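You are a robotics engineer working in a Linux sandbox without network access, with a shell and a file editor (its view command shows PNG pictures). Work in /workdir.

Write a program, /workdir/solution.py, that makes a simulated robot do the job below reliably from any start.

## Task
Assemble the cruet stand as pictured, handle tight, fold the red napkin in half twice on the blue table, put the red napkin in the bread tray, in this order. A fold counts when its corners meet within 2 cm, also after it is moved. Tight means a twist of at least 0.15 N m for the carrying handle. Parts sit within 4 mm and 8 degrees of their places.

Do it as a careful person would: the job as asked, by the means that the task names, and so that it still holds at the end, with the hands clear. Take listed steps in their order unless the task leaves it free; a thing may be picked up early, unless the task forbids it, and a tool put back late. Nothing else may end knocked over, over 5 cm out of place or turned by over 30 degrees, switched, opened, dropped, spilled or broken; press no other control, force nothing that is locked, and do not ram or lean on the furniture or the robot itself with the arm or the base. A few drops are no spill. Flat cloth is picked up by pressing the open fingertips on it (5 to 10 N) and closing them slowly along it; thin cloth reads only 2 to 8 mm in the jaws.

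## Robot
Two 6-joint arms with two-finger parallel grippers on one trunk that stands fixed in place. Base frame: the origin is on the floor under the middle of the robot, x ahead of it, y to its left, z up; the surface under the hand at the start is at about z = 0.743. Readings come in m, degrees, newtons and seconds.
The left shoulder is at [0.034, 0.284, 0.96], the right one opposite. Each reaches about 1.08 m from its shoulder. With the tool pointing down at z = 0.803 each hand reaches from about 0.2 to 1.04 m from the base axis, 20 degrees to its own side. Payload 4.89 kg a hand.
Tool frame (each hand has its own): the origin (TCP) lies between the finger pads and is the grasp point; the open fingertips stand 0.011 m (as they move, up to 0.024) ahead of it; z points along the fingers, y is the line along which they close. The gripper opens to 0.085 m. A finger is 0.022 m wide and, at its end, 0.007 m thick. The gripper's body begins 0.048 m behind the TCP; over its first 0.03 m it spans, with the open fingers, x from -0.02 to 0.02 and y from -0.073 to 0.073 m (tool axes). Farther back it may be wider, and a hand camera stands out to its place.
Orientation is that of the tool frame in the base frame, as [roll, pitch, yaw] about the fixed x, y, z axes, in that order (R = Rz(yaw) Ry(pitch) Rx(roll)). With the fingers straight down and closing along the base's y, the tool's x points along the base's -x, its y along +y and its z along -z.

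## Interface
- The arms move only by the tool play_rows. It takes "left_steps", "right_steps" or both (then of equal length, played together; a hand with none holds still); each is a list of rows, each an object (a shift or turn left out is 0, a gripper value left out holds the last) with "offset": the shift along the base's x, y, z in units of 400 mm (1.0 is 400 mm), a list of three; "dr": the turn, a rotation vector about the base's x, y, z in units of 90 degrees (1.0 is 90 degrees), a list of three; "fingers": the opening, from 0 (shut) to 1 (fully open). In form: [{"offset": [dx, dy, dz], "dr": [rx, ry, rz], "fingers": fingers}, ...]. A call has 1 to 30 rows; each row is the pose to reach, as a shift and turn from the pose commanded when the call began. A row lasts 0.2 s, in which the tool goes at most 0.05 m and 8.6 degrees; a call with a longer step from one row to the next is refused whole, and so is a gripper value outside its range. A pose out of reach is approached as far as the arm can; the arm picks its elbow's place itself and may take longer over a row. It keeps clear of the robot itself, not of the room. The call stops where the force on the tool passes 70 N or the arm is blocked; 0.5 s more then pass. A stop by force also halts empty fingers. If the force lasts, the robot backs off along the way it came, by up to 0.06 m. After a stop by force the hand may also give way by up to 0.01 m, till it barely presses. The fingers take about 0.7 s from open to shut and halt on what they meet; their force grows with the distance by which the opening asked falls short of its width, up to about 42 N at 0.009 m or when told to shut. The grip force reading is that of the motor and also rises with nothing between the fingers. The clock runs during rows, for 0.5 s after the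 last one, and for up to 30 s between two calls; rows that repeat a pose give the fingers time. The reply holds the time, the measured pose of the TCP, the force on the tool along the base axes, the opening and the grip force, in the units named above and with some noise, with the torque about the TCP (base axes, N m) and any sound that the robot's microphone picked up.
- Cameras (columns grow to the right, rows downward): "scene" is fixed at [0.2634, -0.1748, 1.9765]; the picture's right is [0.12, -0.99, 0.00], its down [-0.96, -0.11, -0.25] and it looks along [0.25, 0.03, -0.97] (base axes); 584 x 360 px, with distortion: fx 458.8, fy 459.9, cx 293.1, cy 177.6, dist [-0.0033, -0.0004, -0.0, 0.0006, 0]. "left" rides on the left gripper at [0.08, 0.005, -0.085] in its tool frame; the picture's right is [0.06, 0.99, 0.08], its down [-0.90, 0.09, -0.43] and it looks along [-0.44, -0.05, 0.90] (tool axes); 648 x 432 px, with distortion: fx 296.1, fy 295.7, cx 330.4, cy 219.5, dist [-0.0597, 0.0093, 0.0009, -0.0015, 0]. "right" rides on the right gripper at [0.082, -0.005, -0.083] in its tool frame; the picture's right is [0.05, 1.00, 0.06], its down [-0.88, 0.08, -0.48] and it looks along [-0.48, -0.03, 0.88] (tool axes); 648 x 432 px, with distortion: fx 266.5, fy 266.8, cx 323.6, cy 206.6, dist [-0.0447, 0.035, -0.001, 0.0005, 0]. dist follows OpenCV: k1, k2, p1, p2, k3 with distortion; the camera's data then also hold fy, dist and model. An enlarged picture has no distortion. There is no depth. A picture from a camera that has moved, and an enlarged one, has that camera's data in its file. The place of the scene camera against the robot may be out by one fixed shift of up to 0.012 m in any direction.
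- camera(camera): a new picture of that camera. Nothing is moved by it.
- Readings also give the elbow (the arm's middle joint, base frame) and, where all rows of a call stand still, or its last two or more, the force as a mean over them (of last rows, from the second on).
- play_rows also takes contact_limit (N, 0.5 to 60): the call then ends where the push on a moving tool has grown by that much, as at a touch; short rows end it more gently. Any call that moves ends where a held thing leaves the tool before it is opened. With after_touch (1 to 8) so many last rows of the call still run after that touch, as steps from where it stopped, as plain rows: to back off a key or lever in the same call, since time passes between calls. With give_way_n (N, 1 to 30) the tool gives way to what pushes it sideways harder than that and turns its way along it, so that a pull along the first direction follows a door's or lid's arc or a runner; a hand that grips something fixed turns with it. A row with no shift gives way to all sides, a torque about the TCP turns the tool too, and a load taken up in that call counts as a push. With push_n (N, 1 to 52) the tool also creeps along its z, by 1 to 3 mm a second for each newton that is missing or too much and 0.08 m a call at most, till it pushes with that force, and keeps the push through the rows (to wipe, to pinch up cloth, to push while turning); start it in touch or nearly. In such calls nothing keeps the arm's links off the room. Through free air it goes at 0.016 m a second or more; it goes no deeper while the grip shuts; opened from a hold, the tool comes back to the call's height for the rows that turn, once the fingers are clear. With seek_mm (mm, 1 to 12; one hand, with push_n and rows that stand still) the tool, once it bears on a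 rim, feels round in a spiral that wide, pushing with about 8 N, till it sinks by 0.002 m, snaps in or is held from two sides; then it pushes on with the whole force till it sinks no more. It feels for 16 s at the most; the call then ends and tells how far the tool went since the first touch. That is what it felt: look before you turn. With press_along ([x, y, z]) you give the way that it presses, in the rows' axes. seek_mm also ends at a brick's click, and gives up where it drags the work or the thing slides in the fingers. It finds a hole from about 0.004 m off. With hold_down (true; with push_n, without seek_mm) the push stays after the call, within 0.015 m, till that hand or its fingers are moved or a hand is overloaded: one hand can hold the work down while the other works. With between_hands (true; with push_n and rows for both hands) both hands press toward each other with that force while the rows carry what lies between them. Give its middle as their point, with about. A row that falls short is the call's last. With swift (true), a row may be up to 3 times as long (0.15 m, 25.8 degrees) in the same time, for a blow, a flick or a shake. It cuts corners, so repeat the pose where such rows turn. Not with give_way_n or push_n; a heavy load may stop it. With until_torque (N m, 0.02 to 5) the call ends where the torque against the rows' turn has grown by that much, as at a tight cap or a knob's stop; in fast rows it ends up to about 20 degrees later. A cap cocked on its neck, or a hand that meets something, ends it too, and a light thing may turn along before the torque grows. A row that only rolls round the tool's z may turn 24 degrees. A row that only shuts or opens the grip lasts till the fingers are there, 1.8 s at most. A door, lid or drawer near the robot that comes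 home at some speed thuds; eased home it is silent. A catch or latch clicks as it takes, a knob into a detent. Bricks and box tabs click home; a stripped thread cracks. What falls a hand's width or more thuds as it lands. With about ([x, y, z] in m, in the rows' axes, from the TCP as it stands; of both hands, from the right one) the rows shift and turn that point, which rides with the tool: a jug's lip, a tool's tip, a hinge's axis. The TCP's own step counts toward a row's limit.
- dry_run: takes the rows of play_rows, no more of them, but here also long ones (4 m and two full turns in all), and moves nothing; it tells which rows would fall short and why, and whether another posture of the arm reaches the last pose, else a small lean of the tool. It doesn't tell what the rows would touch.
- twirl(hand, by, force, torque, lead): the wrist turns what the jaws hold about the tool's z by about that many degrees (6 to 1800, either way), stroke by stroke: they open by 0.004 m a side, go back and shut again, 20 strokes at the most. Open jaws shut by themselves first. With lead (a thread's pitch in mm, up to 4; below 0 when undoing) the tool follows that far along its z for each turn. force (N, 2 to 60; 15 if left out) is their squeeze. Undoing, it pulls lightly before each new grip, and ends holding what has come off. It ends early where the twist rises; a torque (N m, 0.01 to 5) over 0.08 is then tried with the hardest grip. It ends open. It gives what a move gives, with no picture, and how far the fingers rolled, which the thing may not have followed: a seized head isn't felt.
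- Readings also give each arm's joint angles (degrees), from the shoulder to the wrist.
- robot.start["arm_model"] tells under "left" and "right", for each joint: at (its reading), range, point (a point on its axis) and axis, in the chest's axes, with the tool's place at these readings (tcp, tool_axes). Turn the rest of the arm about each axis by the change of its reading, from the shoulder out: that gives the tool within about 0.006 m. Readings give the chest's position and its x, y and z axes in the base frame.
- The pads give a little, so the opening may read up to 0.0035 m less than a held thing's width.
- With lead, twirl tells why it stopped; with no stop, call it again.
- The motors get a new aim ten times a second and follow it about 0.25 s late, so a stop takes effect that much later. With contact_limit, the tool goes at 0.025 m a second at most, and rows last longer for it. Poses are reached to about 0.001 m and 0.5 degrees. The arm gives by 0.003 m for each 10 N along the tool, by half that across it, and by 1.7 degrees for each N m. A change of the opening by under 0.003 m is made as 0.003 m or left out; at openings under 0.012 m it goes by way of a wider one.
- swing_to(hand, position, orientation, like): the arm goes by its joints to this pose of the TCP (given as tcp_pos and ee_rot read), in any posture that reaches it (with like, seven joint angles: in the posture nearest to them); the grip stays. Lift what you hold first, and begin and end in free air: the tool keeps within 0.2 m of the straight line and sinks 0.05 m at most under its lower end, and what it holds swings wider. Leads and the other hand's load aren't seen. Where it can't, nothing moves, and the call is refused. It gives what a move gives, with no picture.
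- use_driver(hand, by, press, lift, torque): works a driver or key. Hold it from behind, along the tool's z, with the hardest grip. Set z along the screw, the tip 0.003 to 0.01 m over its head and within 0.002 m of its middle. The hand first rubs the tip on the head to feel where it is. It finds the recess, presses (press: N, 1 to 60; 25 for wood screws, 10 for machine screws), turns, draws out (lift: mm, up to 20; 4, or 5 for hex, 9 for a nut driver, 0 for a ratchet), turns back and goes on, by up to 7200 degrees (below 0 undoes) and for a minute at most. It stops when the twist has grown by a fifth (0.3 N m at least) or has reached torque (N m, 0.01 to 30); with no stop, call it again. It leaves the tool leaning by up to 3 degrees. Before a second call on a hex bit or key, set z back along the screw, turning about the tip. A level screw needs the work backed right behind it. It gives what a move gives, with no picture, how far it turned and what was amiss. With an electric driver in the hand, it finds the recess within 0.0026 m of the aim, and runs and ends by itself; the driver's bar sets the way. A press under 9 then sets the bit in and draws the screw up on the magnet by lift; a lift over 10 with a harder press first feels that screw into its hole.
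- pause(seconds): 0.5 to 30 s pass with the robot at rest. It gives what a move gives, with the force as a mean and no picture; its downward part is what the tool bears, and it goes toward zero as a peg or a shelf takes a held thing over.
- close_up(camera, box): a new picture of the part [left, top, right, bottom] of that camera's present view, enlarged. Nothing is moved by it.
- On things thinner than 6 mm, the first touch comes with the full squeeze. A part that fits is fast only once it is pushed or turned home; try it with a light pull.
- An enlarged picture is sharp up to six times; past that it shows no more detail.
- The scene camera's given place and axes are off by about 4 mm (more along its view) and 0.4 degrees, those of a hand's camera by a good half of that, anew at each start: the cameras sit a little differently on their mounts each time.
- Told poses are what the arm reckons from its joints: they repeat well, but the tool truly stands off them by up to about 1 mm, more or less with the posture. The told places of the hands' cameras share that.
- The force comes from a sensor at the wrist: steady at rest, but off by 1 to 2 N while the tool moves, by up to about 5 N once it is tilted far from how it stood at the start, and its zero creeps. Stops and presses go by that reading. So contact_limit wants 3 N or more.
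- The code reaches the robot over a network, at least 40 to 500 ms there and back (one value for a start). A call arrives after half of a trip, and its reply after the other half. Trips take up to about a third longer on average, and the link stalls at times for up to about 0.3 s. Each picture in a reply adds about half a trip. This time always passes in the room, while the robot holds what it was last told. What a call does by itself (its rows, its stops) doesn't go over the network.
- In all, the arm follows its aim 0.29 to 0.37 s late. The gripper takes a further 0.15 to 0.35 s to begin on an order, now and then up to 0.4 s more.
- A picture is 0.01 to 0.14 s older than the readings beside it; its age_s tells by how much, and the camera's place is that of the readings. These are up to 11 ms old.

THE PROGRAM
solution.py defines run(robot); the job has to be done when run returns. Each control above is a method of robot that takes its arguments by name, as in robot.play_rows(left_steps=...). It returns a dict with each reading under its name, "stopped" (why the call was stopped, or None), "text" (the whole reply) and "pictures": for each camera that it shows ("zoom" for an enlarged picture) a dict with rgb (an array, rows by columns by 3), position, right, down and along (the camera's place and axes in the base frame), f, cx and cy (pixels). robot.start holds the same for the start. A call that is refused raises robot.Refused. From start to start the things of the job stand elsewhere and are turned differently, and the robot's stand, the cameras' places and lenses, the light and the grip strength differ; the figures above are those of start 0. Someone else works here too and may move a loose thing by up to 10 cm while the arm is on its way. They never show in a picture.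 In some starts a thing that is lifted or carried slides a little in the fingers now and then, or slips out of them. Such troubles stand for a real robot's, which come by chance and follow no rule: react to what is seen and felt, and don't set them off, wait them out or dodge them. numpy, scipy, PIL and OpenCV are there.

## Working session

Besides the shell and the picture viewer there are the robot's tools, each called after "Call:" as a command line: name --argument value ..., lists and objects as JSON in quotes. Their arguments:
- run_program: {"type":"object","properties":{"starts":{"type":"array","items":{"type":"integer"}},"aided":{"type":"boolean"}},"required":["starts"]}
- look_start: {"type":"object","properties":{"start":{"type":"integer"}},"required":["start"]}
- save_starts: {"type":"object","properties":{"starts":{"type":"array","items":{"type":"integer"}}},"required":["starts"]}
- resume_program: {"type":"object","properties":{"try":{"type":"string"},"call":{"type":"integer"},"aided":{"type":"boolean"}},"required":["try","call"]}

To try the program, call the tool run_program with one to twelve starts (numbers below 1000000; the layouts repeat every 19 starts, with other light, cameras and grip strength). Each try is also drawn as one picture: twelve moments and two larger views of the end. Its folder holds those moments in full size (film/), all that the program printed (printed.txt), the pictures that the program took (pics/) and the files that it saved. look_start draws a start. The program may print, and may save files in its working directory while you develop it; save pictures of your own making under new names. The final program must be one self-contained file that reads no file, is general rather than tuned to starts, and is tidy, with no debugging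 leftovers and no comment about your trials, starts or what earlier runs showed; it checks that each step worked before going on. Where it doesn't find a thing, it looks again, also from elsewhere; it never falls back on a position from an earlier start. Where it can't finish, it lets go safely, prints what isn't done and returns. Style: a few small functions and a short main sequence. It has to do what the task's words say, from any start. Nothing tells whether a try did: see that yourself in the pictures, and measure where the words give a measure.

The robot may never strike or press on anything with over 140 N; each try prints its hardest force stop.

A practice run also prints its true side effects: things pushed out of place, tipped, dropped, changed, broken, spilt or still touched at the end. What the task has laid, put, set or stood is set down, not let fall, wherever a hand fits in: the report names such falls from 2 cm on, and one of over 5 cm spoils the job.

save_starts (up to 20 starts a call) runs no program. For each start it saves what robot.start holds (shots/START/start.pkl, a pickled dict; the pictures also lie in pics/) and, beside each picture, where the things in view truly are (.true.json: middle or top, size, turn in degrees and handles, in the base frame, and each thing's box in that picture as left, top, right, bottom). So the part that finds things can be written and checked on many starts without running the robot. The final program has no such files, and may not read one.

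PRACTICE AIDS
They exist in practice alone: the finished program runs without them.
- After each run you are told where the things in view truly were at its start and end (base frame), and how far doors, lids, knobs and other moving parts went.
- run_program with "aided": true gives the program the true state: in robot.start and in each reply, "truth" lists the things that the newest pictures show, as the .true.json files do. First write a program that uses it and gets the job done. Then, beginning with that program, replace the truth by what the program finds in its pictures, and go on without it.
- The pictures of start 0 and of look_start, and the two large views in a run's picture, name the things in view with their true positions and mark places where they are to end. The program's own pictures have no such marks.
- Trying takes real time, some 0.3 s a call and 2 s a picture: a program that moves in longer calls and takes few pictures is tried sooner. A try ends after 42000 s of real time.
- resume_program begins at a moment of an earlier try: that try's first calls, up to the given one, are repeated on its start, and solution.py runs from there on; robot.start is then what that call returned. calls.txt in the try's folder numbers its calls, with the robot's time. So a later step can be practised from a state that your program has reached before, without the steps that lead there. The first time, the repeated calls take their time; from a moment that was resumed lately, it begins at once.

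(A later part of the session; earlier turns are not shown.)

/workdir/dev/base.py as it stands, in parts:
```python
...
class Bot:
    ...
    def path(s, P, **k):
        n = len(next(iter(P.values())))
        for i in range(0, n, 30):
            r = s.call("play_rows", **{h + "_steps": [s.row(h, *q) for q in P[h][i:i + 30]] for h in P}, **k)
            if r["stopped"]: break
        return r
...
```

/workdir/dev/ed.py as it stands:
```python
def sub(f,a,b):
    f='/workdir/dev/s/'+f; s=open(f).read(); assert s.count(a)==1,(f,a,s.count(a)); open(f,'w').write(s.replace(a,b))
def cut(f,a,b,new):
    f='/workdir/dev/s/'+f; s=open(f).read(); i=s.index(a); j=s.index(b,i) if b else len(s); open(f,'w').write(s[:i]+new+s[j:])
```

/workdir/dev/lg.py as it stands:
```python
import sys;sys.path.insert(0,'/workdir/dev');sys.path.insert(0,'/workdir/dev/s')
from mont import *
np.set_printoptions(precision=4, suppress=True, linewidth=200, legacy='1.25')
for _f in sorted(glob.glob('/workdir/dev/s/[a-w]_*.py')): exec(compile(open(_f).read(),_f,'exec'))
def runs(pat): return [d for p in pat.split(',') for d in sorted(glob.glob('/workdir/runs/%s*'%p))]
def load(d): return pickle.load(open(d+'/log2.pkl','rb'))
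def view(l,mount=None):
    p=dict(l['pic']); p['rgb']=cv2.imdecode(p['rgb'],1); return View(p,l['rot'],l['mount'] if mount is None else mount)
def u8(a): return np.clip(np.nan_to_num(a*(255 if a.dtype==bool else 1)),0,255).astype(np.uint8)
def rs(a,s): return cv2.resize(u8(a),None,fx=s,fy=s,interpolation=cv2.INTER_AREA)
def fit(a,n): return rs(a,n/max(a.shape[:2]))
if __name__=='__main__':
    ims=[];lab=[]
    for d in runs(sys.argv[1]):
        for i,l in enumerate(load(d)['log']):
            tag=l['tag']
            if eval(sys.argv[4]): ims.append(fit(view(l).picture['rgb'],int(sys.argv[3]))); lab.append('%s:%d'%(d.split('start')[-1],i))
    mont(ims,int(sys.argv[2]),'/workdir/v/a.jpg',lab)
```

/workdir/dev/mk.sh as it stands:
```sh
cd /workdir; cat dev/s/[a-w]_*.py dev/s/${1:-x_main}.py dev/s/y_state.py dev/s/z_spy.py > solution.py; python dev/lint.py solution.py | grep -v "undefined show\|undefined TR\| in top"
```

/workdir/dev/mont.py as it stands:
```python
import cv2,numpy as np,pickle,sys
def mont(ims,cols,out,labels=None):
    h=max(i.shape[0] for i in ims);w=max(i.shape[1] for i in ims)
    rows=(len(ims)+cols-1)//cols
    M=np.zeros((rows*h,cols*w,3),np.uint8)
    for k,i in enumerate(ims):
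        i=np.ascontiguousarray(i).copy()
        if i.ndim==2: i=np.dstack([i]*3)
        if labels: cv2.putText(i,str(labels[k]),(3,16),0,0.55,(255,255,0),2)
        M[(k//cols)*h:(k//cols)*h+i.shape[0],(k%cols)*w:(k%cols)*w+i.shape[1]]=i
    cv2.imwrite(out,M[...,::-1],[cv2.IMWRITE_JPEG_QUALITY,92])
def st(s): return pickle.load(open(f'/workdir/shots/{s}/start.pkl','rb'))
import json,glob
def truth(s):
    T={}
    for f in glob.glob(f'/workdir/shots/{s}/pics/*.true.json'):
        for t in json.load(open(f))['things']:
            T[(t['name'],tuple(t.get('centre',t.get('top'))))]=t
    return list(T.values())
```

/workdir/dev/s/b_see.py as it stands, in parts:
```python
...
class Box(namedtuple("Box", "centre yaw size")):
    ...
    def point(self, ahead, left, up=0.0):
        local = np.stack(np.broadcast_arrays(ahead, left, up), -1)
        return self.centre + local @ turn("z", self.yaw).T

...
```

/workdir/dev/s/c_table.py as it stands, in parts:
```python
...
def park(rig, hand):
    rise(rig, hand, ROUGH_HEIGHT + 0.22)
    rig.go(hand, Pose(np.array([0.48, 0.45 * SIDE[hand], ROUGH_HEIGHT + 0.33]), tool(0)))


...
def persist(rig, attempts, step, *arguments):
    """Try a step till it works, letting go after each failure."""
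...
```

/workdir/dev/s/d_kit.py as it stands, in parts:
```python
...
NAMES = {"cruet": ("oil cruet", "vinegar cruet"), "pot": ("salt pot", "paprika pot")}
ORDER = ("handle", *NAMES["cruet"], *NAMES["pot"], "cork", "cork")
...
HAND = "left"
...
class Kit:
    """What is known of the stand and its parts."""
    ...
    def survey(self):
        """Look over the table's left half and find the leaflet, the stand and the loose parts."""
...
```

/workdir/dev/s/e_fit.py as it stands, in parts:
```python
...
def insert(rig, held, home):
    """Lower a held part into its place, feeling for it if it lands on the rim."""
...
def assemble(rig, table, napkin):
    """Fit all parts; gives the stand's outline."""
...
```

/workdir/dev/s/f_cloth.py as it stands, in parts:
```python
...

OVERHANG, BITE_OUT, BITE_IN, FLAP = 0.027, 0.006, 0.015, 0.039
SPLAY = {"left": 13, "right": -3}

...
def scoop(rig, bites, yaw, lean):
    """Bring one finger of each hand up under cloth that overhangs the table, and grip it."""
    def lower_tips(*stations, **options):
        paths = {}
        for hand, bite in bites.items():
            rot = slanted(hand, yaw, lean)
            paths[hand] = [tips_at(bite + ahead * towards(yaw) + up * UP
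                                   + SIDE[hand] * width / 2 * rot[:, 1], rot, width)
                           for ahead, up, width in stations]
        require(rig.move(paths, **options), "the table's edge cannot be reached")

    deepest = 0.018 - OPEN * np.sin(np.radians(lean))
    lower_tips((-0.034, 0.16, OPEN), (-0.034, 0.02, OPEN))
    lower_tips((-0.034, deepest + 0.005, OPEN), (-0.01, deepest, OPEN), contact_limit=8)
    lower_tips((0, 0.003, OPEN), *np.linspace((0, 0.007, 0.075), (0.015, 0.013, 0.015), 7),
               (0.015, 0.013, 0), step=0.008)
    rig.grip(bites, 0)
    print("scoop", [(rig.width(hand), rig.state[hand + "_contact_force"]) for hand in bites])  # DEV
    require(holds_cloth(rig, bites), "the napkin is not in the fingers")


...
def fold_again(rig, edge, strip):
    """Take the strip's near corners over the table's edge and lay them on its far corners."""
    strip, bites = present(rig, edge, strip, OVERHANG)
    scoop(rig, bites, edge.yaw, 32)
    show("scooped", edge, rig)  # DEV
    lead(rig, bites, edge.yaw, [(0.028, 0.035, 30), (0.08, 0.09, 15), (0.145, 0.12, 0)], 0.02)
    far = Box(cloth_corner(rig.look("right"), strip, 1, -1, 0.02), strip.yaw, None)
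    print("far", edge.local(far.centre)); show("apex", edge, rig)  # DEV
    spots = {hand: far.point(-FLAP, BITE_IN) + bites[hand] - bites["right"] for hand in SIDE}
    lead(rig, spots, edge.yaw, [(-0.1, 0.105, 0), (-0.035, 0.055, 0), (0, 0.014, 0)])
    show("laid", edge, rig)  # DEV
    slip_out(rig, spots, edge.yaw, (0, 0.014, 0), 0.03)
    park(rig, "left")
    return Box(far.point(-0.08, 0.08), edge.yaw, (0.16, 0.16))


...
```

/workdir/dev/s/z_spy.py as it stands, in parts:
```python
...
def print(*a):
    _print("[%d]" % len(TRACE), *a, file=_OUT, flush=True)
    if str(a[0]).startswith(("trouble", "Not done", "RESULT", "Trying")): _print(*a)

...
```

```bash
cd /workdir && for d in runs/051*; do echo $d; grep "VAR\|slid\|Error\|Failed" $d/out.txt | cut -c1-230; done
```

```text
runs/051_start119
[56] VAR 2 32 (0.012, 0.022) -0.01 pre [[-20, -13], [-10, -14], [-7, -3]] flap [21 20] x [3 5] [0.0021, 0.0021]
[65] slid [-1.7, -0.6, 5.0] [0.0004 0.0002 0.0123] None
[74] VAR 2 32 (0.008, 0.014) -0.01 pre [[-11, -8], [-13, -12], [-3, 4]] flap [15 17] x [11  8] [0.0, 0.0021]
[85] VAR 2 32 (0.018, 0.024) -0.01 pre [[-14, -15], [-13, -11], [-2, -1]] flap [13 14] x [5 1] [0.0, 0.0015]
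[96] VAR 2 32 (0.015, 0.013) -0.01 pre [[-12, -12], [-9, -8], [-3, -2]] flap [10 15] x [5 1] [0.0021, 0.0021]
[119] slid [0.8, -1.4, 4.9] [ 0.0006 -0.0008  0.0136] None
[128] VAR 4 40 (0.012, 0.022) -0.01 pre [[-12, -18, -32, -23], [9, 1, -2, -8], [-7, -4, -10, -5]] flap [19 24 31 24] x [-13  -4  -1   6] [0.0027]
[135] slid [-2.0, 0.4, 4.3] [0.0001 0.0009 0.0134] None
[144] VAR 4 40 (0.005, 0.014) -0.01 pre [[-11, -17, -24, -23], [6, -2, -6, -10], [-6, -3, -8, -6]] flap [16 21 26 22] x [-11  -1   2   8] [0.0027]
[151] slid [-1.4, -0.9, 3.8] [-0.0005  0.0006  0.0136] None
[160] VAR 4 40 (0.015, 0.013) -0.01 pre [[-11, -15, -24, -23], [6, -4, -6, -9], [-6, -2, -8, -7]] flap [11 10 21 19] x [-16  -4  -1   4] [0.0027]
[167] slid [-1.6, -0.7, 3.7] [0.0002 0.0004 0.0137] None
[176] VAR 4 55 (0.008, 0.018) -0.01 pre [[-5, -4, -22, -24], [9, -2, -4, -7], [-2, 2, -5, -4]] flap [ 5  4 19 19] x [-13  -1   0   5] [0.0021]
    raise Failed(complaint)
<run_path>.Failed: the table's edge cannot be reached
runs/051_start18
[56] VAR 2 32 (0.012, 0.022) -0.01 pre [[-19, -13], [-12, -13], [-12, -7]] flap [15 13] x [5 5] [0.0016, 0.002]
[67] VAR 2 32 (0.008, 0.014) -0.01 pre [[-18, -14], [-9, -10], [-7, -4]] flap [13 15] x [8 6] [0.002, 0.002]
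[78] VAR 2 32 (0.018, 0.024) -0.01 pre [[-17, -15], [-10, -11], [-5, -3]] flap [1 1] x [5 2] [0.0, 0.0012]
[87] slid [-1.0, 0.6, 3.8] [0.    0.    0.011] None
[96] VAR 2 32 (0.015, 0.013) -0.01 pre [[-7, -11], [-5, -10], [-17, -4]] flap [15 15] x [7 5] [0.0016, 0.002]
[119] slid [1.8, -0.1, 4.6] [0.001  0.0003 0.0118] None
[128] VAR 4 40 (0.012, 0.022) -0.01 pre [[-20, -21, -30, -21], [5, -1, -4, -1], [-1, -6, -15, -14]] flap [17 22 23 20] x [-10  -2  -1  -4] [0.0027]
[135] slid [-1.9, 1.2, 5.1] [-0.001  -0.0001  0.0115] None
[144] VAR 4 40 (0.005, 0.014) -0.01 pre [[-18, -21, -22, -22], [3, -5, -10, -6], [-17, -12, -15, -17]] flap [16 22 22 18] x [-11  -3   3   2] [0.0027]
[151] slid [-1.1, 0.8, 6.0] [-0.0009  0.0002  0.0115] None
[158] slid [-1.6, 0.5, 4.9] [-0.0005  0.0003  0.012 ] None
[167] VAR 4 40 (0.015, 0.013) -0.01 pre [[-15, -21, -22, -20], [3, -5, -10, -7], [-9, -8, -9, -10]] flap [10 16 21 18] x [-9  0  4  3] [0.0027]
[174] slid [-1.2, 0.5, 5.9] [-0.0007  0.      0.0117] None
[183] VAR 4 55 (0.008, 0.018) -0.01 pre [[-9, -16, -20, -21], [5, -3, -7, -7], [-12, -9, -12, -14]] flap [ 1  8 13 14] x [-13  -3   1   3] [0.002]
[192] VAR 4 55 (0.015, 0.013) -0.01 pre [[-10, -16, -20, -22], [5, -3, -7, -7], [-11, -9, -10, -12]] flap [-23  -1   6  13] x [-9 -3  1  1] [0.002]
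runs/051_start64
[58] VAR 2 32 (0.012, 0.022) -0.01 pre [[-21, -15], [-14, -15], [-8, -5]] flap [21 19] x [9 8] [0.0019, 0.0019]
[67] slid [-1.7, 0.8, 4.7] [0.0005 0.0003 0.0124] None
[76] VAR 2 32 (0.008, 0.014) -0.01 pre [[-16, -12], [-15, -14], [-2, 0]] flap [13 13] x [14  9] [0.0019, 0.0019]
[87] VAR 2 32 (0.018, 0.024) -0.01 pre [[-17, -15], [-16, -13], [-4, -2]] flap [19 17] x [14  8] [0.0015, 0.0019]
[98] VAR 2 32 (0.015, 0.013) -0.01 pre [[-20, -18], [-17, -13], [-14, -12]] flap [14 20] x [19 12] [0.0019, 0.0019]
[107] slid [-2.0, -0.2, 4.7] [0.0004 0.0003 0.0124] None
[128] slid [2.0, -1.1, 5.8] [0.0007 0.0009 0.0131] None
[137] VAR 4 40 (0.012, 0.022) -0.01 pre [[-20, -22, -33, -26], [10, -1, -5, -13], [-11, -7, -13, -6]] flap [26 27 30 25] x [-17  -5  -1   8] [0.0028]
[144] slid [-2.0, -0.2, 6.5] [0.0002 0.0004 0.0131] None
[153] VAR 4 40 (0.005, 0.014) -0.01 pre [[-17, -18, -25, -23], [4, -5, -11, -19], [-5, -1, -8, -3]] flap [23 23 29 24] x [-8  2  8 17] [0.0028]
[162] VAR 4 40 (0.015, 0.013) -0.01 pre [[-18, -17, -25, -26], [8, -1, -5, -11], [-12, -6, -10, -6]] flap [21 19 27 23] x [-24 -10  -5   5] [0.0028]
[169] slid [-2.1, 0.3, 5.3] [-0.0007  0.0007  0.0132] None
[178] VAR 4 55 (0.008, 0.018) -0.01 pre [[-13, -13, -26, -22], [8, 1, -5, -10], [-7, -3, -9, -6]] flap [15 13 24 20] x [-13  -4   0   8] [0.0025]
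[187] VAR 4 55 (0.015, 0.013) -0.01 pre [[-15, -14, -25, -24], [10, 1, -4, -11], [-8, -4, -9, -6]] flap [20 17 27 23] x [-19  -8  -2   7] [0.0028]
runs/051_start9
[57] VAR 2 32 (0.012, 0.022) -0.01 pre [[-18, -13], [-9, -13], [-12, -4]] flap [15 14] x [2 5] [0.0016, 0.0016]
[68] VAR 2 32 (0.008, 0.014) -0.01 pre [[-18, -13], [-7, -11], [-8, -4]] flap [16 16] x [3 6] [0.002, 0.002]
[79] VAR 2 32 (0.018, 0.024) -0.01 pre [[-19, -15], [-5, -10], [-10, -7]] flap [17 18] x [-1  0] [0.0, 0.002]
[88] slid [-1.9, 0.7, 4.7] [0.0004 0.0002 0.0122] None
[97] VAR 2 32 (0.015, 0.013) -0.01 pre [[-11, -11], [-8, -10], [-5, -3]] flap [  2 -10] x [ 7 -2] [0.002, 0.002]
    raise Failed(complaint)
<run_path>.Failed: the napkin is not in the fingers
    raise Failed(complaint)
<run_path>.Failed: the napkin is not in the fingers
```

```bash
cd /workdir && grep -h "square" runs/049*/out.txt | cut -c1-200; python - <<'EOF'
import sys; sys.path.insert(0,'dev')
from ed import *
sub('f_cloth.py','''(0.015, 0.013, 0.015), 7),
               (0.015, 0.013, 0), step''','''(0.01, 0.019, 0.015), 7),
               (0.01, 0.019, 0), step''')
EOF
sh dev/mk.sh x_cloth
cat > dev/cl.py <<'EOF'
"""cloth summary of runs"""
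import sys,glob,re,json,numpy as np
for p in sys.argv[1].split(','):
  for d in sorted(glob.glob('/workdir/runs/%s*'%p)):
    T=open(d+'/out.txt').read().split('\n'); o=[d.split('start')[-1]]
    for l in T:
        m=re.match(r'\[\d+\] (present|scooped|t scooped|RESULT f2|RESULT tray|down) (\S+) max (\d+)( tip (\S+))?',l)
        if m:
            C=np.array(json.loads(m[2])); tip=np.array(json.loads(m[5])) if m[5] else 0; j=lambda a:str(np.round(a).astype(int).tolist()).replace(' ','')
            if m[1]=='present': o+=['P'+j(C[0,[0,2]])]
            elif m[1]=='scooped': o+=['flap'+j(np.linalg.norm((C-tip)[:2,[0,2]],axis=1))]
            elif m[1]=='t scooped': o+=['flap'+j(np.linalg.norm(C-tip,axis=1))]
            elif m[1]=='down': o+=['d'+m[3]]
            else: o+=[m[1][7:].upper()+'='+m[3],j((C-C[2])[[0,1,3],:2])]+([j(C[2,:2])] if 'tray' in m[1] else [])
        m=re.match(r'\[\d+\] scoop ',l)
        if m: o+=['w'+'/'.join(str(round(float(x)*1e4)) for x in re.findall(r'\((0\.\d+),',l))]
        if 'Trying' in l or 'Not done' in l: o+=['!!'+l]
    print(*o)
EOF
python dev/cl.py 049
```

```text
[256] square [array([ 0.3035, -0.1482,  0.    ]), array([0.3111, 0.0165, 0.    ]), array([ 0.133 , -0.1489,  0.    ]), array([0.1402, 0.0234, 0.    ])]
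[284] square [array([ 0.3015, -0.062 ,  0.    ]), array([0.3187, 0.1036, 0.    ]), array([ 0.1344, -0.0583,  0.    ]), array([0.1485, 0.1167, 0.    ])]
[256] square [array([ 0.302 , -0.1168,  0.    ]), array([0.3107, 0.0488, 0.    ]), array([ 0.1354, -0.1195,  0.    ]), array([0.1426, 0.0548, 0.    ])]
[254] square [array([ 0.3051, -0.1634,  0.    ]), array([0.3035, 0.0009, 0.    ]), array([ 0.1396, -0.1766,  0.    ]), array([ 0.1333, -0.004 ,  0.    ])]
[258] square [array([ 0.3014, -0.1833,  0.    ]), array([ 0.3186, -0.018 ,  0.    ]), array([ 0.134, -0.178,  0.   ]), array([ 0.1497, -0.0034,  0.    ])]
[249] square [array([ 0.3051, -0.1459,  0.    ]), array([0.3024, 0.0181, 0.    ]), array([ 0.1413, -0.1602,  0.    ]), array([0.1352, 0.0105, 0.    ])]
[252] square [array([ 0.3055, -0.063 ,  0.    ]), array([0.3115, 0.1047, 0.    ]), array([ 0.143 , -0.0623,  0.    ]), array([0.1503, 0.1078, 0.    ])]
[255] square [array([ 0.3004, -0.0407,  0.    ]), array([0.3223, 0.1237, 0.    ]), array([ 0.1326, -0.0299,  0.    ]), array([0.1542, 0.1441, 0.    ])]
unused: ['assemble', 'resumed'] lines 1272
119 P[-25,-7] w21/21 flap[2,1] F2=21 [[-19,8],[-19,8],[-6,4]] P[-24,-5] w27 flap[22,23,29,21] d12 TRAY=16 [[-2,-16],[-2,-15],[2,-12]] [70,71]
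59 !![144] Trying again: the salt pot is not in the fingers P[-27,0] w21/21 flap[20,20] F2=8 [[-3,7],[0,8],[-6,4]] P[-26,0] w32 flap[41,40,42,30] d13 TRAY=15 [[-6,-1],[-7,1],[6,-7]] [79,75]
60 P[-27,-5] w22/22 flap[20,20] F2=7 [[-4,2],[-1,6],[-5,3]] P[-30,-7] w29 flap[43,39,35,23] d20 TRAY=13 [[2,3],[-3,2],[2,-10]] [77,75]
61 P[-25,-7] w21/21 flap[19,19] F2=7 [[-2,3],[-3,6],[-7,1]] P[-24,-6] w32 flap[42,37,37,21] d23 TRAY=17 [[-1,6],[-4,1],[4,-10]] [75,74]
63 P[-27,-2] w19/19 flap[21,21] F2=8 [[-3,3],[0,6],[-7,3]] P[-29,-3] w30 flap[44,41,43,26] d19 TRAY=14 [[-2,0],[-5,1],[2,-11]] [77,79]
64 P[-28,-9] w19/19 flap[21,21] F2=8 [[-1,1],[-1,4],[-8,1]] P[-27,-9] w28 flap[46,42,39,25] d23 TRAY=18 [[-1,5],[-4,3],[1,-13]] [76,78]
65 P[-24,-7] w19/19 flap[18,19] F2=10 [[-5,6],[-3,4],[-5,9]] P[-24,-3] w29 flap[35,35,29,18] d17 TRAY=9 [[-2,2],[1,2],[-3,-6]] [70,70]
68 P[-27,-2] w20/20 flap[17,17] F2=8 [[-4,6],[0,7],[-6,4]] P[-27,-2] w32 flap[40,40,43,30] d13 TRAY=12 [[-8,0],[-7,2],[0,-8]] [80,79]
```

Call:
run_program --starts '[119,18,64,9,61]' --aided true

```text
start 119: the program ran to its end; ended at 188 s after 91 calls; force stops 0; side effects: none; picture: runs/052_start119/film.png
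truly, at the start (base frame, m): cruet stand middle [0.75, 0.206, 0.767], turned -96.0 degrees; oil cruet middle [0.78, 0.426, 0.794], turned -137.0 degrees; vinegar cruet middle [0.63, 0.343, 0.794], turned 48.0 degrees; salt pot middle [0.553, 0.254, 0.774], turned -87.0 degrees; paprika pot middle [0.619, 0.266, 0.774], turned 90.0 degrees; cork stopper middle [0.628, 0.167, 0.76], turned 133.0 degrees; cork stopper middle [0.554, 0.152, 0.76], turned 64.0 degrees; carrying handle middle [0.73, 0.336, 0.808], turned -51.0 degrees; red napkin middle [0.632, -0.091, 0.75], its own corners [[0.447, 0.056, 0.75], [0.486, -0.265, 0.75], [0.808, -0.232, 0.75], [0.768, 0.089, 0.75]], 100% lying open; blue table top [0.746, -0.065, 0.749], turned -89.0 degrees; bread tray inside top [0.589, -0.397, 0.754], turned -87.0 degrees; bread tray middle [0.589, -0.397, 0.762], turned -87.0 degrees; cruet leaflet middle [0.943, 0.2, 0.881], turned -87.0 degrees; red tape gun middle [0.617, 0.566, 0.778], turned 42.0 degrees
truly, at the end (base frame, m): cruet stand middle [0.75, 0.206, 0.767], turned -96.0 degrees; oil cruet middle [0.78, 0.426, 0.794], turned -137.0 degrees; vinegar cruet middle [0.63, 0.343, 0.794], turned 48.0 degrees; salt pot middle [0.553, 0.254, 0.774], turned -87.0 degrees; paprika pot middle [0.619, 0.266, 0.774], turned 90.0 degrees; cork stopper middle [0.628, 0.167, 0.76], turned 133.0 degrees; cork stopper middle [0.554, 0.152, 0.76], turned 64.0 degrees; carrying handle middle [0.73, 0.336, 0.808], turned -51.0 degrees; red napkin middle [0.585, -0.399, 0.758], its own corners [[0.659, -0.326, 0.758], [0.656, -0.329, 0.757], [0.66, -0.32, 0.756], [0.659, -0.328, 0.755]], 27% lying open; blue table top [0.746, -0.065, 0.749], turned -89.0 degrees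; bread tray inside top [0.589, -0.397, 0.754], turned -87.0 degrees; bread tray middle [0.589, -0.397, 0.762], turned -87.0 degrees; red tape gun middle [0.617, 0.566, 0.778], turned 42.0 degrees
RESULT f2 [[290,-147,4],[291,-144,3],[301,-147,2],[296,-141,1]] max 11
RESULT tray [[74,66,-11],[71,63,-12],[76,72,-13],[74,64,-14]] max 10

start 18: the program ran to its end; ended at 214 s after 92 calls; force stops 0; side effects: none; picture: runs/052_start18/film.png
truly, at the start (base frame, m): cruet stand middle [0.839, 0.259, 0.754], turned 63.0 degrees; oil cruet middle [0.943, 0.441, 0.783], turned 170.0 degrees; vinegar cruet middle [0.853, 0.465, 0.783], turned 0.0 degrees; salt pot middle [0.652, 0.361, 0.762], turned 33.0 degrees; paprika pot middle [0.633, 0.278, 0.762], turned 13.0 degrees; cork stopper middle [0.666, 0.439, 0.747], turned 2.0 degrees; cork stopper middle [0.805, 0.407, 0.747], turned 155.0 degrees; carrying handle middle [0.717, 0.327, 0.8], turned -119.0 degrees; red napkin middle [0.792, -0.049, 0.736], its own corners [[0.636, 0.129, 0.736], [0.616, -0.193, 0.736], [0.938, -0.22, 0.736], [0.958, 0.103, 0.736]], 100% lying open; blue table top [0.878, -0.014, 0.736], turned -91.0 degrees; bread tray inside top [0.738, -0.372, 0.74], turned -108.0 degrees; syrup bottle middle [0.633, 0.662, 0.801], turned 96.0 degrees; bread tray middle [0.738, -0.372, 0.748], turned -108.0 degrees
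truly, at the end (base frame, m): cruet stand middle [0.839, 0.259, 0.754], turned 63.0 degrees; oil cruet middle [0.943, 0.441, 0.783], turned 170.0 degrees; vinegar cruet middle [0.853, 0.465, 0.783], turned 0.0 degrees; salt pot middle [0.652, 0.361, 0.762], turned 33.0 degrees; paprika pot middle [0.633, 0.278, 0.762], turned 13.0 degrees; cork stopper middle [0.666, 0.439, 0.747], turned 2.0 degrees; cork stopper middle [0.805, 0.407, 0.747], turned 155.0 degrees; carrying handle middle [0.717, 0.327, 0.8], turned -119.0 degrees; red napkin middle [0.726, -0.378, 0.744], its own corners [[0.823, -0.332, 0.744], [0.823, -0.331, 0.743], [0.821, -0.33, 0.742], [0.819, -0.333, 0.741]], 26% lying open; blue table top [0.878, -0.014, 0.736], turned -91.0 degrees; bread tray inside top [0.738, -0.372, 0.74], turned -108.0 degrees; bread tray middle [0.738, -0.372, 0.748], turned -108.0 degrees; syrup bottle middle [0.633, 0.662, 0.801], turned 96.0 degrees
RESULT f2 [[296,-102,2],[297,-103,1],[302,-107,0],[297,-98,-1]] max 10
RESULT tray [[68,66,-13],[68,67,-14],[65,67,-15],[65,64,-16]] max 5

start 64: the program ran to its end; ended at 242 s after 93 calls; force stops 0; side effects: none; picture: runs/052_start64/film.png
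truly, at the start (base frame, m): cruet stand middle [0.879, 0.213, 0.77], turned -95.0 degrees; oil cruet middle [0.639, 0.426, 0.802], turned 56.0 degrees; vinegar cruet middle [0.648, 0.195, 0.802], turned -62.0 degrees; salt pot middle [0.686, 0.3, 0.779], turned 144.0 degrees; paprika pot middle [0.71, 0.382, 0.779], turned 122.0 degrees; cork stopper middle [0.809, 0.386, 0.762], turned -115.0 degrees; cork stopper middle [0.77, 0.244, 0.762], turned 107.0 degrees; carrying handle middle [0.859, 0.344, 0.819], turned -97.0 degrees; red napkin middle [0.798, -0.083, 0.75], its own corners [[0.628, 0.081, 0.75], [0.635, -0.242, 0.75], [0.959, -0.241, 0.75], [0.951, 0.082, 0.75]], 100% lying open; blue table top [0.879, -0.045, 0.75], turned -91.0 degrees; bread tray inside top [0.845, -0.403, 0.755], turned -75.0 degrees
truly, at the end (base frame, m): cruet stand middle [0.879, 0.213, 0.77], turned -95.0 degrees; oil cruet middle [0.639, 0.426, 0.802], turned 56.0 degrees; vinegar cruet middle [0.648, 0.195, 0.802], turned -62.0 degrees; salt pot middle [0.686, 0.3, 0.779], turned 144.0 degrees; paprika pot middle [0.71, 0.382, 0.779], turned 122.0 degrees; cork stopper middle [0.809, 0.386, 0.762], turned -115.0 degrees; cork stopper middle [0.77, 0.244, 0.762], turned 107.0 degrees; carrying handle middle [0.859, 0.344, 0.819], turned -97.0 degrees; red napkin middle [0.844, -0.409, 0.759], its own corners [[0.895, -0.312, 0.758], [0.892, -0.313, 0.757], [0.891, -0.31, 0.755], [0.897, -0.322, 0.755]], 27% lying open; blue table top [0.879, -0.045, 0.75], turned -91.0 degrees; bread tray inside top [0.845, -0.403, 0.755], turned -75.0 degrees; bread tray middle [0.845, -0.403, 0.762], turned -75.0 degrees
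RESULT f2 [[300,-141,3],[301,-139,2],[305,-141,1],[298,-140,0]] max 7
RESULT tray [[71,74,-12],[68,74,-13],[67,77,-15],[70,64,-15]] max 13

start 9: the program ran to its end; ended at 213 s after 92 calls; force stops 0; side effects: none; picture: runs/052_start9/film.png
truly, at the start (base frame, m): cruet stand middle [0.83, 0.075, 0.75], turned -95.0 degrees; oil cruet middle [0.664, 0.243, 0.777], turned -141.0 degrees; vinegar cruet middle [0.879, 0.33, 0.777], turned 54.0 degrees; salt pot middle [0.653, 0.345, 0.757], turned 57.0 degrees; paprika pot middle [0.633, 0.146, 0.757], turned 168.0 degrees; cork stopper middle [0.581, 0.061, 0.743], turned 173.0 degrees; cork stopper middle [0.627, 0.057, 0.743], turned -141.0 degrees; carrying handle middle [0.785, 0.281, 0.791], turned -88.0 degrees; red napkin middle [0.743, -0.179, 0.732], its own corners [[0.583, -0.005, 0.733], [0.571, -0.328, 0.733], [0.894, -0.346, 0.733], [0.906, -0.023, 0.733]], 100% lying open; blue table top [0.825, -0.15, 0.732], turned -93.0 degrees; bread tray inside top [0.755, -0.467, 0.737], turned -94.0 degrees; red tape gun middle [0.779, 0.474, 0.761], turned -4.0 degrees; bread tray middle [0.755, -0.467, 0.745], turned -94.0 degrees
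truly, at the end (base frame, m): cruet stand middle [0.83, 0.075, 0.75], turned -95.0 degrees; oil cruet middle [0.664, 0.243, 0.777], turned -141.0 degrees; vinegar cruet middle [0.879, 0.33, 0.777], turned 54.0 degrees; salt pot middle [0.653, 0.345, 0.757], turned 57.0 degrees; paprika pot middle [0.633, 0.146, 0.757], turned 168.0 degrees; cork stopper middle [0.581, 0.061, 0.743], turned 173.0 degrees; cork stopper middle [0.627, 0.057, 0.743], turned -141.0 degrees; carrying handle middle [0.785, 0.281, 0.791], turned -88.0 degrees; red napkin middle [0.756, -0.473, 0.741], its own corners [[0.827, -0.4, 0.74], [0.829, -0.403, 0.739], [0.83, -0.401, 0.738], [0.832, -0.406, 0.738]], 27% lying open; blue table top [0.825, -0.15, 0.732], turned -93.0 degrees; bread tray inside top [0.755, -0.467, 0.737], turned -94.0 degrees; bread tray middle [0.755, -0.467, 0.745], turned -94.0 degrees
RESULT f2 [[301,-249,3],[303,-248,2],[308,-253,0],[299,-249,0]] max 10
RESULT tray [[67,72,-13],[70,70,-14],[70,72,-15],[73,67,-15]] max 8

start 61: the program ran to its end; ended at 219 s after 92 calls; force stops 0; side effects: none; picture: runs/052_start61/film.png
truly, at the start (base frame, m): cruet stand middle [0.763, 0.178, 0.757], turned -92.0 degrees; oil cruet middle [0.577, 0.238, 0.787], turned -179.0 degrees; vinegar cruet middle [0.549, 0.326, 0.787], turned 145.0 degrees; salt pot middle [0.645, 0.308, 0.765], turned -119.0 degrees; paprika pot middle [0.551, 0.104, 0.765], turned -127.0 degrees; cork stopper middle [0.656, 0.172, 0.749], turned -52.0 degrees; cork stopper middle [0.622, 0.103, 0.749], turned 15.0 degrees; carrying handle middle [0.834, 0.334, 0.804], turned -87.0 degrees; red napkin middle [0.659, -0.136, 0.737], its own corners [[0.499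, 0.037, 0.737], [0.488, -0.285, 0.737], [0.811, -0.302, 0.737], [0.821, 0.021, 0.737]], 100% lying open; blue table top [0.747, -0.099, 0.737], turned -93.0 degrees; bread tray inside top [0.629, -0.435, 0.742], turned -106.0 degrees; red tape gun middle [0.704, 0.512, 0.766], turned 23.0 degrees; tumbler middle [0.587, 0.599, 0.783], turned 125.0 degrees; bread tray middle [0.629, -0.435, 0.749], turned -106.0 degrees; cruet leaflet middle [0.963, 0.17, 0.872], turned -93.0 degrees
truly, at the end (base frame, m): cruet stand middle [0.763, 0.178, 0.757], turned -92.0 degrees; oil cruet middle [0.577, 0.238, 0.787], turned -179.0 degrees; vinegar cruet middle [0.549, 0.326, 0.787], turned 145.0 degrees; salt pot middle [0.645, 0.308, 0.765], turned -119.0 degrees; paprika pot middle [0.551, 0.104, 0.765], turned -127.0 degrees; cork stopper middle [0.656, 0.172, 0.749], turned -52.0 degrees; cork stopper middle [0.622, 0.103, 0.749], turned 15.0 degrees; carrying handle middle [0.834, 0.334, 0.804], turned -87.0 degrees; red napkin middle [0.626, -0.44, 0.745], its own corners [[0.714, -0.383, 0.745], [0.714, -0.386, 0.744], [0.718, -0.385, 0.743], [0.717, -0.39, 0.742]], 27% lying open; blue table top [0.747, -0.099, 0.737], turned -93.0 degrees; bread tray inside top [0.629, -0.435, 0.742], turned -106.0 degrees; bread tray middle [0.629, -0.435, 0.749], turned -106.0 degrees; tumbler middle [0.587, 0.599, 0.783], turned 125.0 degrees; red tape gun middle [0.704, 0.512, 0.766], turned 23.0 degrees
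RESULT f2 [[302,-157,3],[302,-155,2],[306,-160,1],[300,-155,0]] max 9
RESULT tray [[69,73,-12],[70,71,-13],[73,73,-14],[74,67,-15]] max 8
```

```bash
cd /workdir && python dev/cl.py 052; python dev/lg.py 052 5 380 "'lies_in' in tag or 'turn_to_edge' in tag and l['args']"
```

```text
119 P[-25,-7] w21/21 flap[16,17] F2=11 [[-11,0],[-10,3],[-5,6]] P[-28,-7] w27 flap[30,27,33,22] d10 TRAY=10 [[-2,-6],[-5,-9],[-2,-8]] [76,72]
18 P[-26,-12] w20/20 flap[18,17] F2=10 [[-6,5],[-5,4],[-5,9]] P[-25,-7] w27 flap[28,28,24,19] d9 TRAY=5 [[3,-1],[3,0],[0,-3]] [65,67]
61 P[-25,-6] w21/21 flap[21,19] F2=9 [[-4,3],[-4,5],[-6,5]] P[-25,-5] w32 flap[34,32,33,23] d11 TRAY=8 [[-4,0],[-3,-2],[1,-6]] [73,73]
64 P[-28,-8] w19/19 flap[19,17] F2=7 [[-5,0],[-4,2],[-7,1]] P[-28,-8] w28 flap[39,35,37,23] d16 TRAY=13 [[4,-3],[1,-3],[3,-13]] [67,77]
9 P[-24,-11] w20/20 flap[17,16] F2=10 [[-7,4],[-5,5],[-9,4]] P[-24,-7] w27 flap[33,32,31,25] d9 TRAY=8 [[-3,0],[0,-2],[3,-5]] [70,72]
```

View /workdir/v/a.jpg

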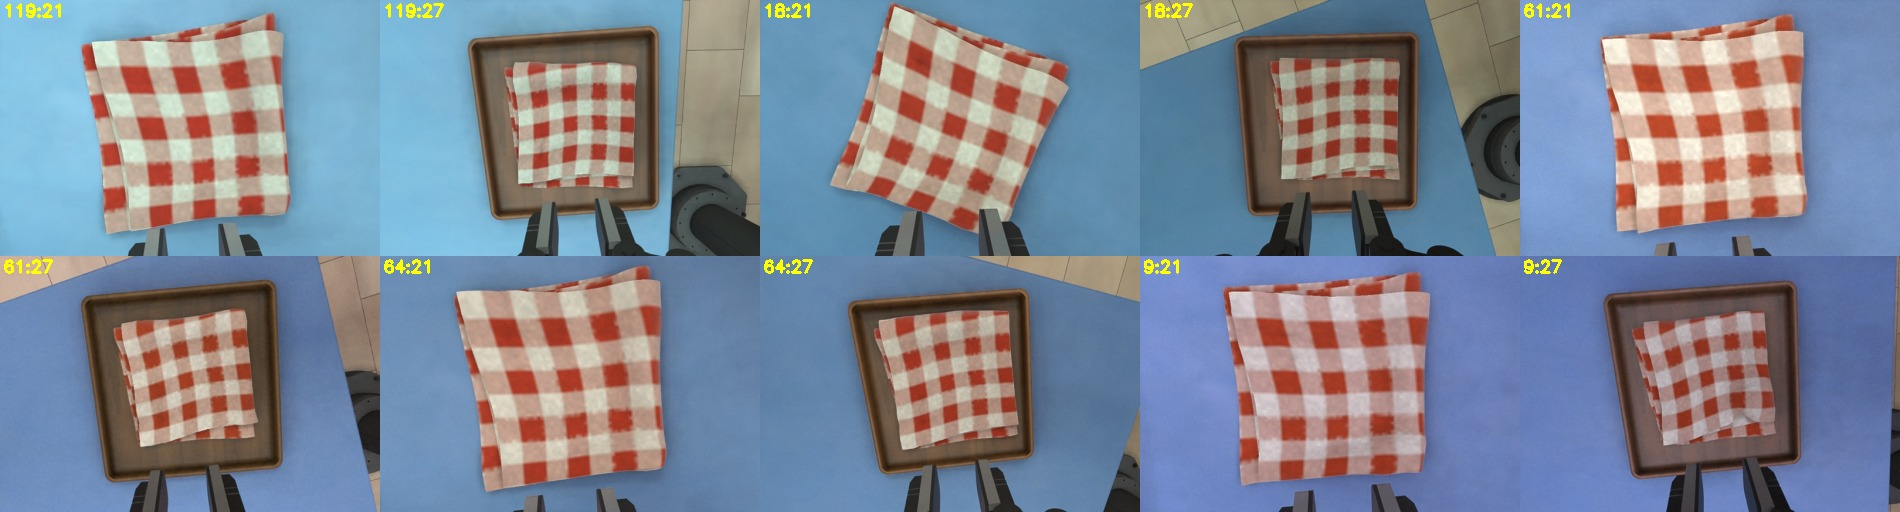

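```bash
cd /workdir && python - <<'EOF'
import sys; sys.path.insert(0,'dev')
from ed import *
sub('f_cloth.py','''OVERHANG, BITE_OUT, BITE_IN, FLAP = 0.027, 0.006, 0.015, 0.039
''','''OVERHANG, BITE_OUT, BITE_IN = 0.027, 0.006, 0.015
FLAP = {"left": 0.03, "right": 0.036}
''')
sub('f_cloth.py','far.point(-FLAP, BITE_IN)','far.point(-FLAP[hand], BITE_IN)')
EOF
cat dev/s/x_drop.py; grep -l "slipped\|not in the fingers" runs/*/printed.txt | head -20; grep -h "Trying\|trouble" runs/*/printed.txt | sort | uniq -c | sort -rn | head -30
```

```text
def run(robot):
    """Practice only: lay parts on their sides first, so that standing them up gets tried."""
    rig = Rig(robot); rng = np.random.default_rng(int(robot.start["left_tcp_pos"][0] * 1e4))
    try:
        table, napkin = find_table(rig)
        kit = Kit(rig, table, napkin); kit.survey(0)
        for name in ("handle", NAMES["cruet"][rng.integers(2)], NAMES["pot"][rng.integers(2)], "cork"):
            try:
                part = locate(kit, name); start, _ = plan_grasp(kit, part, part.foot); lo = start.pos - part.foot - 0.02 * UP
                take(kit, part, start, part.shape.width)
                way = heading(kit.corner.point(0.15, -0.2) - part.foot) + rng.uniform(-40, 40)
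                R = turn("z", way) @ turn("y", 20 if name == "handle" else 55) @ turn("z", -way)
                rig.go(HAND, raised(start, 0.035), Pose(start.pos - lo + R @ lo + 0.04 * UP, R @ start.rot), contact_limit=15)
                rig.grip([HAND], 0.07); rig.shift(HAND, 0.1 * UP)
            except Failed as trouble:
                print("drop", trouble)
        kit.survey(0)
        assemble(kit)
    except Failed as trouble:
        print("Not done:", trouble)
runs/026_start44/printed.txt
runs/027_start49/printed.txt
runs/028_start41/printed.txt
runs/033_start2/printed.txt
runs/033_start9/printed.txt
runs/037_start2/printed.txt
runs/049_start59/printed.txt
runs/051_start9/printed.txt
     12 Trying again: the handle is not found
     10 Trying again: the way to the handle is blocked
      5 Trying again: the paprika pot is not in the fingers
      5 Trying again: the handle is no longer where it was
      3 Trying again: the cork does not go home
      2 Trying again: the napkin is not in the fingers
      1 trouble: the vinegar cruet is not found 316.2 None
      1 trouble: the vinegar cruet is not found 276.0 None
      1 trouble: the vinegar cruet did not reach its place 234.0 stopped in row 6 (left hand): the held thing left the tool; the commanded pose is now the measured one
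      1 trouble: the salt pot is not in the fingers 268.7 None
      1 trouble: the salt pot is no longer where it was 305.6 None
      1 trouble: the salt pot is no longer where it was 273.2 None
      1 trouble: the salt pot did not reach its place 351.8 stopped in row 6 (left hand): the held thing left the tool; the commanded pose is now the measured one
      1 trouble: the paprika pot is not found 357.1 None
      1 trouble: the paprika pot is not found 329.7 None
      1 trouble: the paprika pot did not reach its place 306.2 stopped in row 4 (left hand): the held thing left the tool; the commanded pose is now the measured one
      1 trouble: the handle is not in the fingers 97.9 None
      1 trouble: the handle is not in the fingers 186.6 None
      1 trouble: the handle is not found 299.2 None
      1 trouble: the handle is not found 279.1 None
      1 trouble: the handle is not found 259.5 None
      1 trouble: the handle is not found 244.7 None
      1 trouble: the handle is no longer where it was 136.6 None
      1 trouble: the handle does not get tight 221.1 None
      1 trouble: the handle does not get tight 205.2 None
      1 Trying again: the vinegar cruet is not in its place
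      1 Trying again: the table's edge cannot be reached
      1 Trying again: the salt pot is not in the fingers
      1 Trying again: the cork is not in its place
```

```bash
cd /workdir && python - <<'EOF'
import sys; sys.path.insert(0,'dev')
from ed import *
sub('x_drop.py','kit = Kit(rig, table, napkin); kit.survey(0)','kit = Kit(rig, table, napkin); kit.survey()')
sub('x_drop.py','''        kit.survey(0)
        assemble(kit)
''','''        print("RESULT dropped at call", len(TRACE))
        kit.survey()
        for name in ORDER[:-2]:
            persist(rig, 6, fit_part, kit, name)
        for name in NAMES["cruet"]:
            persist(rig, 6, fit_cork, kit, name)
        park(rig, HAND)
''')
EOF
sh dev/mk.sh x_drop
```

```text
unused: ['assemble', 'front_edge', 'fold_once', 'fold_again', 'turn_to_edge', 'lay_in_tray', 'lies_in_tray', 'resumed'] lines 1283
```

Call:
run_program --starts '[39,42,45]' --aided true

```text
start 39: the program ran to its end; ended at 815 s after 410 calls; force stops 0; side effects: none; picture: runs/053_start39/film.png
truly, at the start (base frame, m): cruet stand middle [0.857, 0.208, 0.753], turned -96.0 degrees; oil cruet middle [0.894, 0.345, 0.782], turned 122.0 degrees; vinegar cruet middle [0.723, 0.259, 0.782], turned 52.0 degrees; salt pot middle [0.661, 0.138, 0.761], turned 50.0 degrees; paprika pot middle [0.645, 0.358, 0.761], turned -146.0 degrees; cork stopper middle [0.733, 0.132, 0.746], turned 115.0 degrees; cork stopper middle [0.585, 0.222, 0.746], turned -66.0 degrees; carrying handle middle [0.817, 0.378, 0.798], turned -111.0 degrees; red napkin middle [0.766, -0.105, 0.735], its own corners [[0.603, 0.066, 0.735], [0.597, -0.256, 0.735], [0.92, -0.269, 0.735], [0.926, 0.054, 0.735]], 100% lying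 open; blue table top [0.85, -0.074, 0.735], turned -92.0 degrees; bread tray inside top [0.709, -0.395, 0.74], turned -107.0 degrees; bread tray middle [0.709, -0.395, 0.747], turned -107.0 degrees
truly, at the end (base frame, m): cruet stand middle [0.857, 0.208, 0.753], turned -96.0 degrees; oil cruet middle [0.893, 0.248, 0.794], turned -45.0 degrees; vinegar cruet middle [0.884, 0.162, 0.794], turned 53.0 degrees; salt pot middle [0.825, 0.255, 0.773], turned -67.0 degrees; paprika pot middle [0.817, 0.169, 0.773], turned -147.0 degrees; cork stopper middle [0.884, 0.162, 0.841], turned -12.0 degrees; cork stopper middle [0.893, 0.248, 0.841], turned -52.0 degrees; carrying handle middle [0.857, 0.208, 0.823], turned -34.0 degrees; red napkin middle [0.766, -0.105, 0.735], its own corners [[0.603, 0.066, 0.735], [0.597, -0.256, 0.735], [0.92, -0.269, 0.735], [0.926, 0.054, 0.735]], 100% lying open; blue table top [0.85, -0.074, 0.735], turned -92.0 degrees; bread tray inside top [0.709, -0.395, 0.74], turned -107.0 degrees; bread tray middle [0.709, -0.395, 0.747], turned -107.0 degrees; red tape gun middle [0.727, 0.619, 0.764], turned 23.0 degrees
RESULT dropped at call 97
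Trying again: the cork is not in the fingers

start 42: the program ran to its end; ended at 661 s after 360 calls; force stops 0; side effects: none; picture: runs/053_start42/film.png
truly, at the start (base frame, m): cruet stand middle [0.763, 0.178, 0.757], turned -92.0 degrees; oil cruet middle [0.577, 0.238, 0.787], turned -179.0 degrees; vinegar cruet middle [0.549, 0.326, 0.787], turned 145.0 degrees; salt pot middle [0.645, 0.308, 0.765], turned -119.0 degrees; paprika pot middle [0.551, 0.104, 0.765], turned -127.0 degrees; cork stopper middle [0.656, 0.172, 0.749], turned -52.0 degrees; cork stopper middle [0.622, 0.103, 0.749], turned 15.0 degrees; carrying handle middle [0.834, 0.334, 0.804], turned -87.0 degrees; red napkin middle [0.659, -0.136, 0.737], its own corners [[0.499, 0.037, 0.737], [0.488, -0.285, 0.737], [0.811, -0.302, 0.737], [0.821, 0.021, 0.737]], 100% lying open; blue table top [0.747, -0.099, 0.737], turned -93.0 degrees; bread tray inside top [0.629, -0.435, 0.742], turned -106.0 degrees; bread tray middle [0.629, -0.435, 0.749], turned -106.0 degrees
truly, at the end (base frame, m): cruet stand middle [0.763, 0.178, 0.757], turned -92.0 degrees; oil cruet middle [0.577, 0.238, 0.787], turned -179.0 degrees; vinegar cruet middle [0.523, 0.272, 0.762], turned 163.0 degrees; salt pot middle [0.645, 0.308, 0.765], turned -119.0 degrees; paprika pot middle [0.591, 0.075, 0.754], turned -102.0 degrees; cork stopper middle [0.619, 0.109, 0.748], turned 46.0 degrees; cork stopper middle [0.677, 0.121, 0.749], turned -158.0 degrees; carrying handle middle [0.749, 0.471, 0.751], turned -75.0 degrees; red napkin middle [0.659, -0.136, 0.737], its own corners [[0.498, 0.038, 0.737], [0.488, -0.285, 0.738], [0.811, -0.302, 0.737], [0.821, 0.021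, 0.737]], 100% lying open; blue table top [0.747, -0.099, 0.737], turned -93.0 degrees; bread tray inside top [0.629, -0.435, 0.742], turned -106.0 degrees; red tape gun middle [0.704, 0.513, 0.766], turned 23.0 degrees; tumbler middle [0.587, 0.599, 0.783], turned 125.0 degrees; tumbler middle [0.859, 0.609, 0.783], turned -61.0 degrees; address book middle [0.983, 0.552, 0.743], turned -39.0 degrees; bread tray middle [0.629, -0.435, 0.749], turned -106.0 degrees
truly, parts that move: brown carton back top flap turns from 90 (shut) to 0 (open) degrees: 0 at the start, 0 to 0 on the way, 0 at the end; brown carton right top flap turns from 90 (shut) to 0 (open) degrees: -0 at the start, -0 to -0 on the way, -0 at the end
RESULT dropped at call 97
Trying again: the way to the handle is blocked
Trying again: the way to the handle is blocked
Trying again: the way to the handle is blocked
Trying again: the way to the handle is blocked
Trying again: the way to the handle is blocked
Not done: the way to the handle is blocked

start 45: the program ran to its end; ended at 784 s after 332 calls; force stops 0; side effects: none; picture: runs/053_start45/film.png
truly, at the start (base frame, m): cruet stand middle [0.879, 0.213, 0.77], turned -95.0 degrees; oil cruet middle [0.639, 0.426, 0.802], turned 56.0 degrees; vinegar cruet middle [0.648, 0.195, 0.802], turned -62.0 degrees; salt pot middle [0.686, 0.3, 0.779], turned 144.0 degrees; paprika pot middle [0.71, 0.382, 0.779], turned 122.0 degrees; cork stopper middle [0.809, 0.386, 0.762], turned -115.0 degrees; cork stopper middle [0.77, 0.244, 0.762], turned 107.0 degrees; carrying handle middle [0.859, 0.344, 0.819], turned -97.0 degrees; red napkin middle [0.798, -0.083, 0.75], its own corners [[0.628, 0.081, 0.75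], [0.635, -0.242, 0.75], [0.959, -0.241, 0.75], [0.951, 0.082, 0.75]], 100% lying open; blue table top [0.879, -0.045, 0.75], turned -91.0 degrees; bread tray inside top [0.845, -0.403, 0.755], turned -75.0 degrees; bread tray middle [0.845, -0.403, 0.762], turned -75.0 degrees
truly, at the end (base frame, m): cruet stand middle [0.882, 0.214, 0.77], turned -93.0 degrees; oil cruet middle [0.919, 0.259, 0.815], turned 56.0 degrees; vinegar cruet middle [0.913, 0.163, 0.815], turned -179.0 degrees; salt pot middle [0.845, 0.263, 0.792], turned 143.0 degrees; paprika pot middle [0.839, 0.168, 0.792], turned 71.0 degrees; cork stopper middle [0.913, 0.163, 0.867], turned -35.0 degrees; cork stopper middle [0.919, 0.259, 0.867], turned 108.0 degrees; carrying handle middle [0.882, 0.214, 0.847], turned 73.0 degrees; red napkin middle [0.798, -0.083, 0.75], its own corners [[0.628, 0.081, 0.75], [0.635, -0.242, 0.75], [0.959, -0.241, 0.75], [0.951, 0.082, 0.75]], 100% lying open; blue table top [0.879, -0.045, 0.75], turned -91.0 degrees; bread tray inside top [0.845, -0.403, 0.755], turned -75.0 degrees
truly, parts that move: brown carton right top flap turns from 90 (shut) to 0 (open) degrees: -0 at the start, -0 to -0 on the way, -0 at the end
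RESULT dropped at call 90
```

```bash
cd /workdir && grep -H "filled" runs/04[2-9]*/out.txt runs/05*/out.txt | awk '{print $4, $3, $1}' | sort -rn | head -12; echo; grep -H "filled" runs/04[2-9]*/out.txt runs/05*/out.txt | awk '{print $3, $4, $1}' | sort -n | head -8; echo; grep -h "checks" runs/04[9]*/out.txt runs/05*/out.txt | cut -c1-120; grep -h "tray Box" runs/04[2-9]*/out.txt runs/05*/out.txt | awk '{print $NF}' | sort -n | head -5;  ls v | head -50
```

```text
0.4026243093922652 0.9928629296709232 runs/046_start10/out.txt:[37]
0.40193370165745856 0.9951320479895741 runs/049_start65/out.txt:[224]
0.40193370165745856 0.9947147100806296 runs/043_start10/out.txt:[37]
0.3680939226519337 0.9940202924269897 runs/042_start9/out.txt:[228]
0.35359116022099446 0.9944446587708807 runs/052_start9/out.txt:[37]
0.3494475138121547 0.9976081169707959 runs/051_start9/out.txt:[37]
0.34668508287292815 0.9935573473245631 runs/043_start9/out.txt:[37]
0.2852209944751381 0.9891525163862164 runs/042_start9/out.txt:[231]
0.2617403314917127 0.9879259458009123 runs/043_start9/out.txt:[40]
0.24378453038674033 0.9952162339415918 runs/046_start1/out.txt:[37]
0.23964088397790057 0.9885009007627736 runs/051_start9/out.txt:[40]
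0.2341160220994475 0.9891525163862164 runs/052_start9/out.txt:[40]

0.9703820539782685 0.007619047619047619 runs/042_start38/out.txt:[264]
0.9733968632122295 0.012195121951219513 runs/051_start18/out.txt:[155]
0.9736783897367839 0.0 runs/051_start64/out.txt:[166]
0.975201731942531 0.0 runs/051_start64/out.txt:[182]
0.9756048790241951 0.08571428571428572 runs/051_start18/out.txt:[187]
0.9756248708944433 0.06431535269709543 runs/051_start119/out.txt:[132]
0.9761155341603407 0.00980392156862745 runs/051_start18/out.txt:[123]
0.9763006850583226 0.00784313725490196 runs/051_start119/out.txt:[123]

[283] checks 0.004408 -0.026000000000000023 (0.1581457406282425, 0.14254678785800934)
[311] checks 0.003868 -0.03572580430852537 (0.15756294131278992, 0.1338287740945816)
[283] checks 0.004324 -0.03105816880017892 (0.1339787095785141, 0.1571178436279297)
[281] checks 0.004739999999999999 -0.034000000000000044 (0.1579999178647995, 0.13200005888938904)
[285] checks 0.004164 -0.03400000000000013 (0.15790073573589325, 0.1349077671766281)
[276] checks 0.004748 -0.023270089338503594 (0.13194327056407928, 0.1563679277896881)
[279] checks 0.00398 -0.03799999999999999 (0.15291713178157806, 0.15394379198551178)
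[282] checks 0.003908 -0.027746730233507738 (0.13379865884780884, 0.15638527274131775)
[91] checks 0.00404 -0.032000000000000056 (0.13024185597896576, 0.15517033636569977)
[92] checks 0.0037519999999999997 -0.02800000000000001 (0.1279582381248474, 0.17391641438007355)
[92] checks 0.004471999999999999 -0.03600000000000002 (0.13655416667461395, 0.1774078905582428)
[93] checks 0.00466 -0.02200000000000002 (0.13309042155742645, 0.1552620530128479)
[92] checks 0.004131999999999999 -0.029670489757117266 (0.14169223606586456, 0.16610395908355713)
0.65
0.6583333333333333
0.6666666666666666
0.6666666666666666
0.675
a.jpg
b.jpg
o1.txt
o2.txt
```

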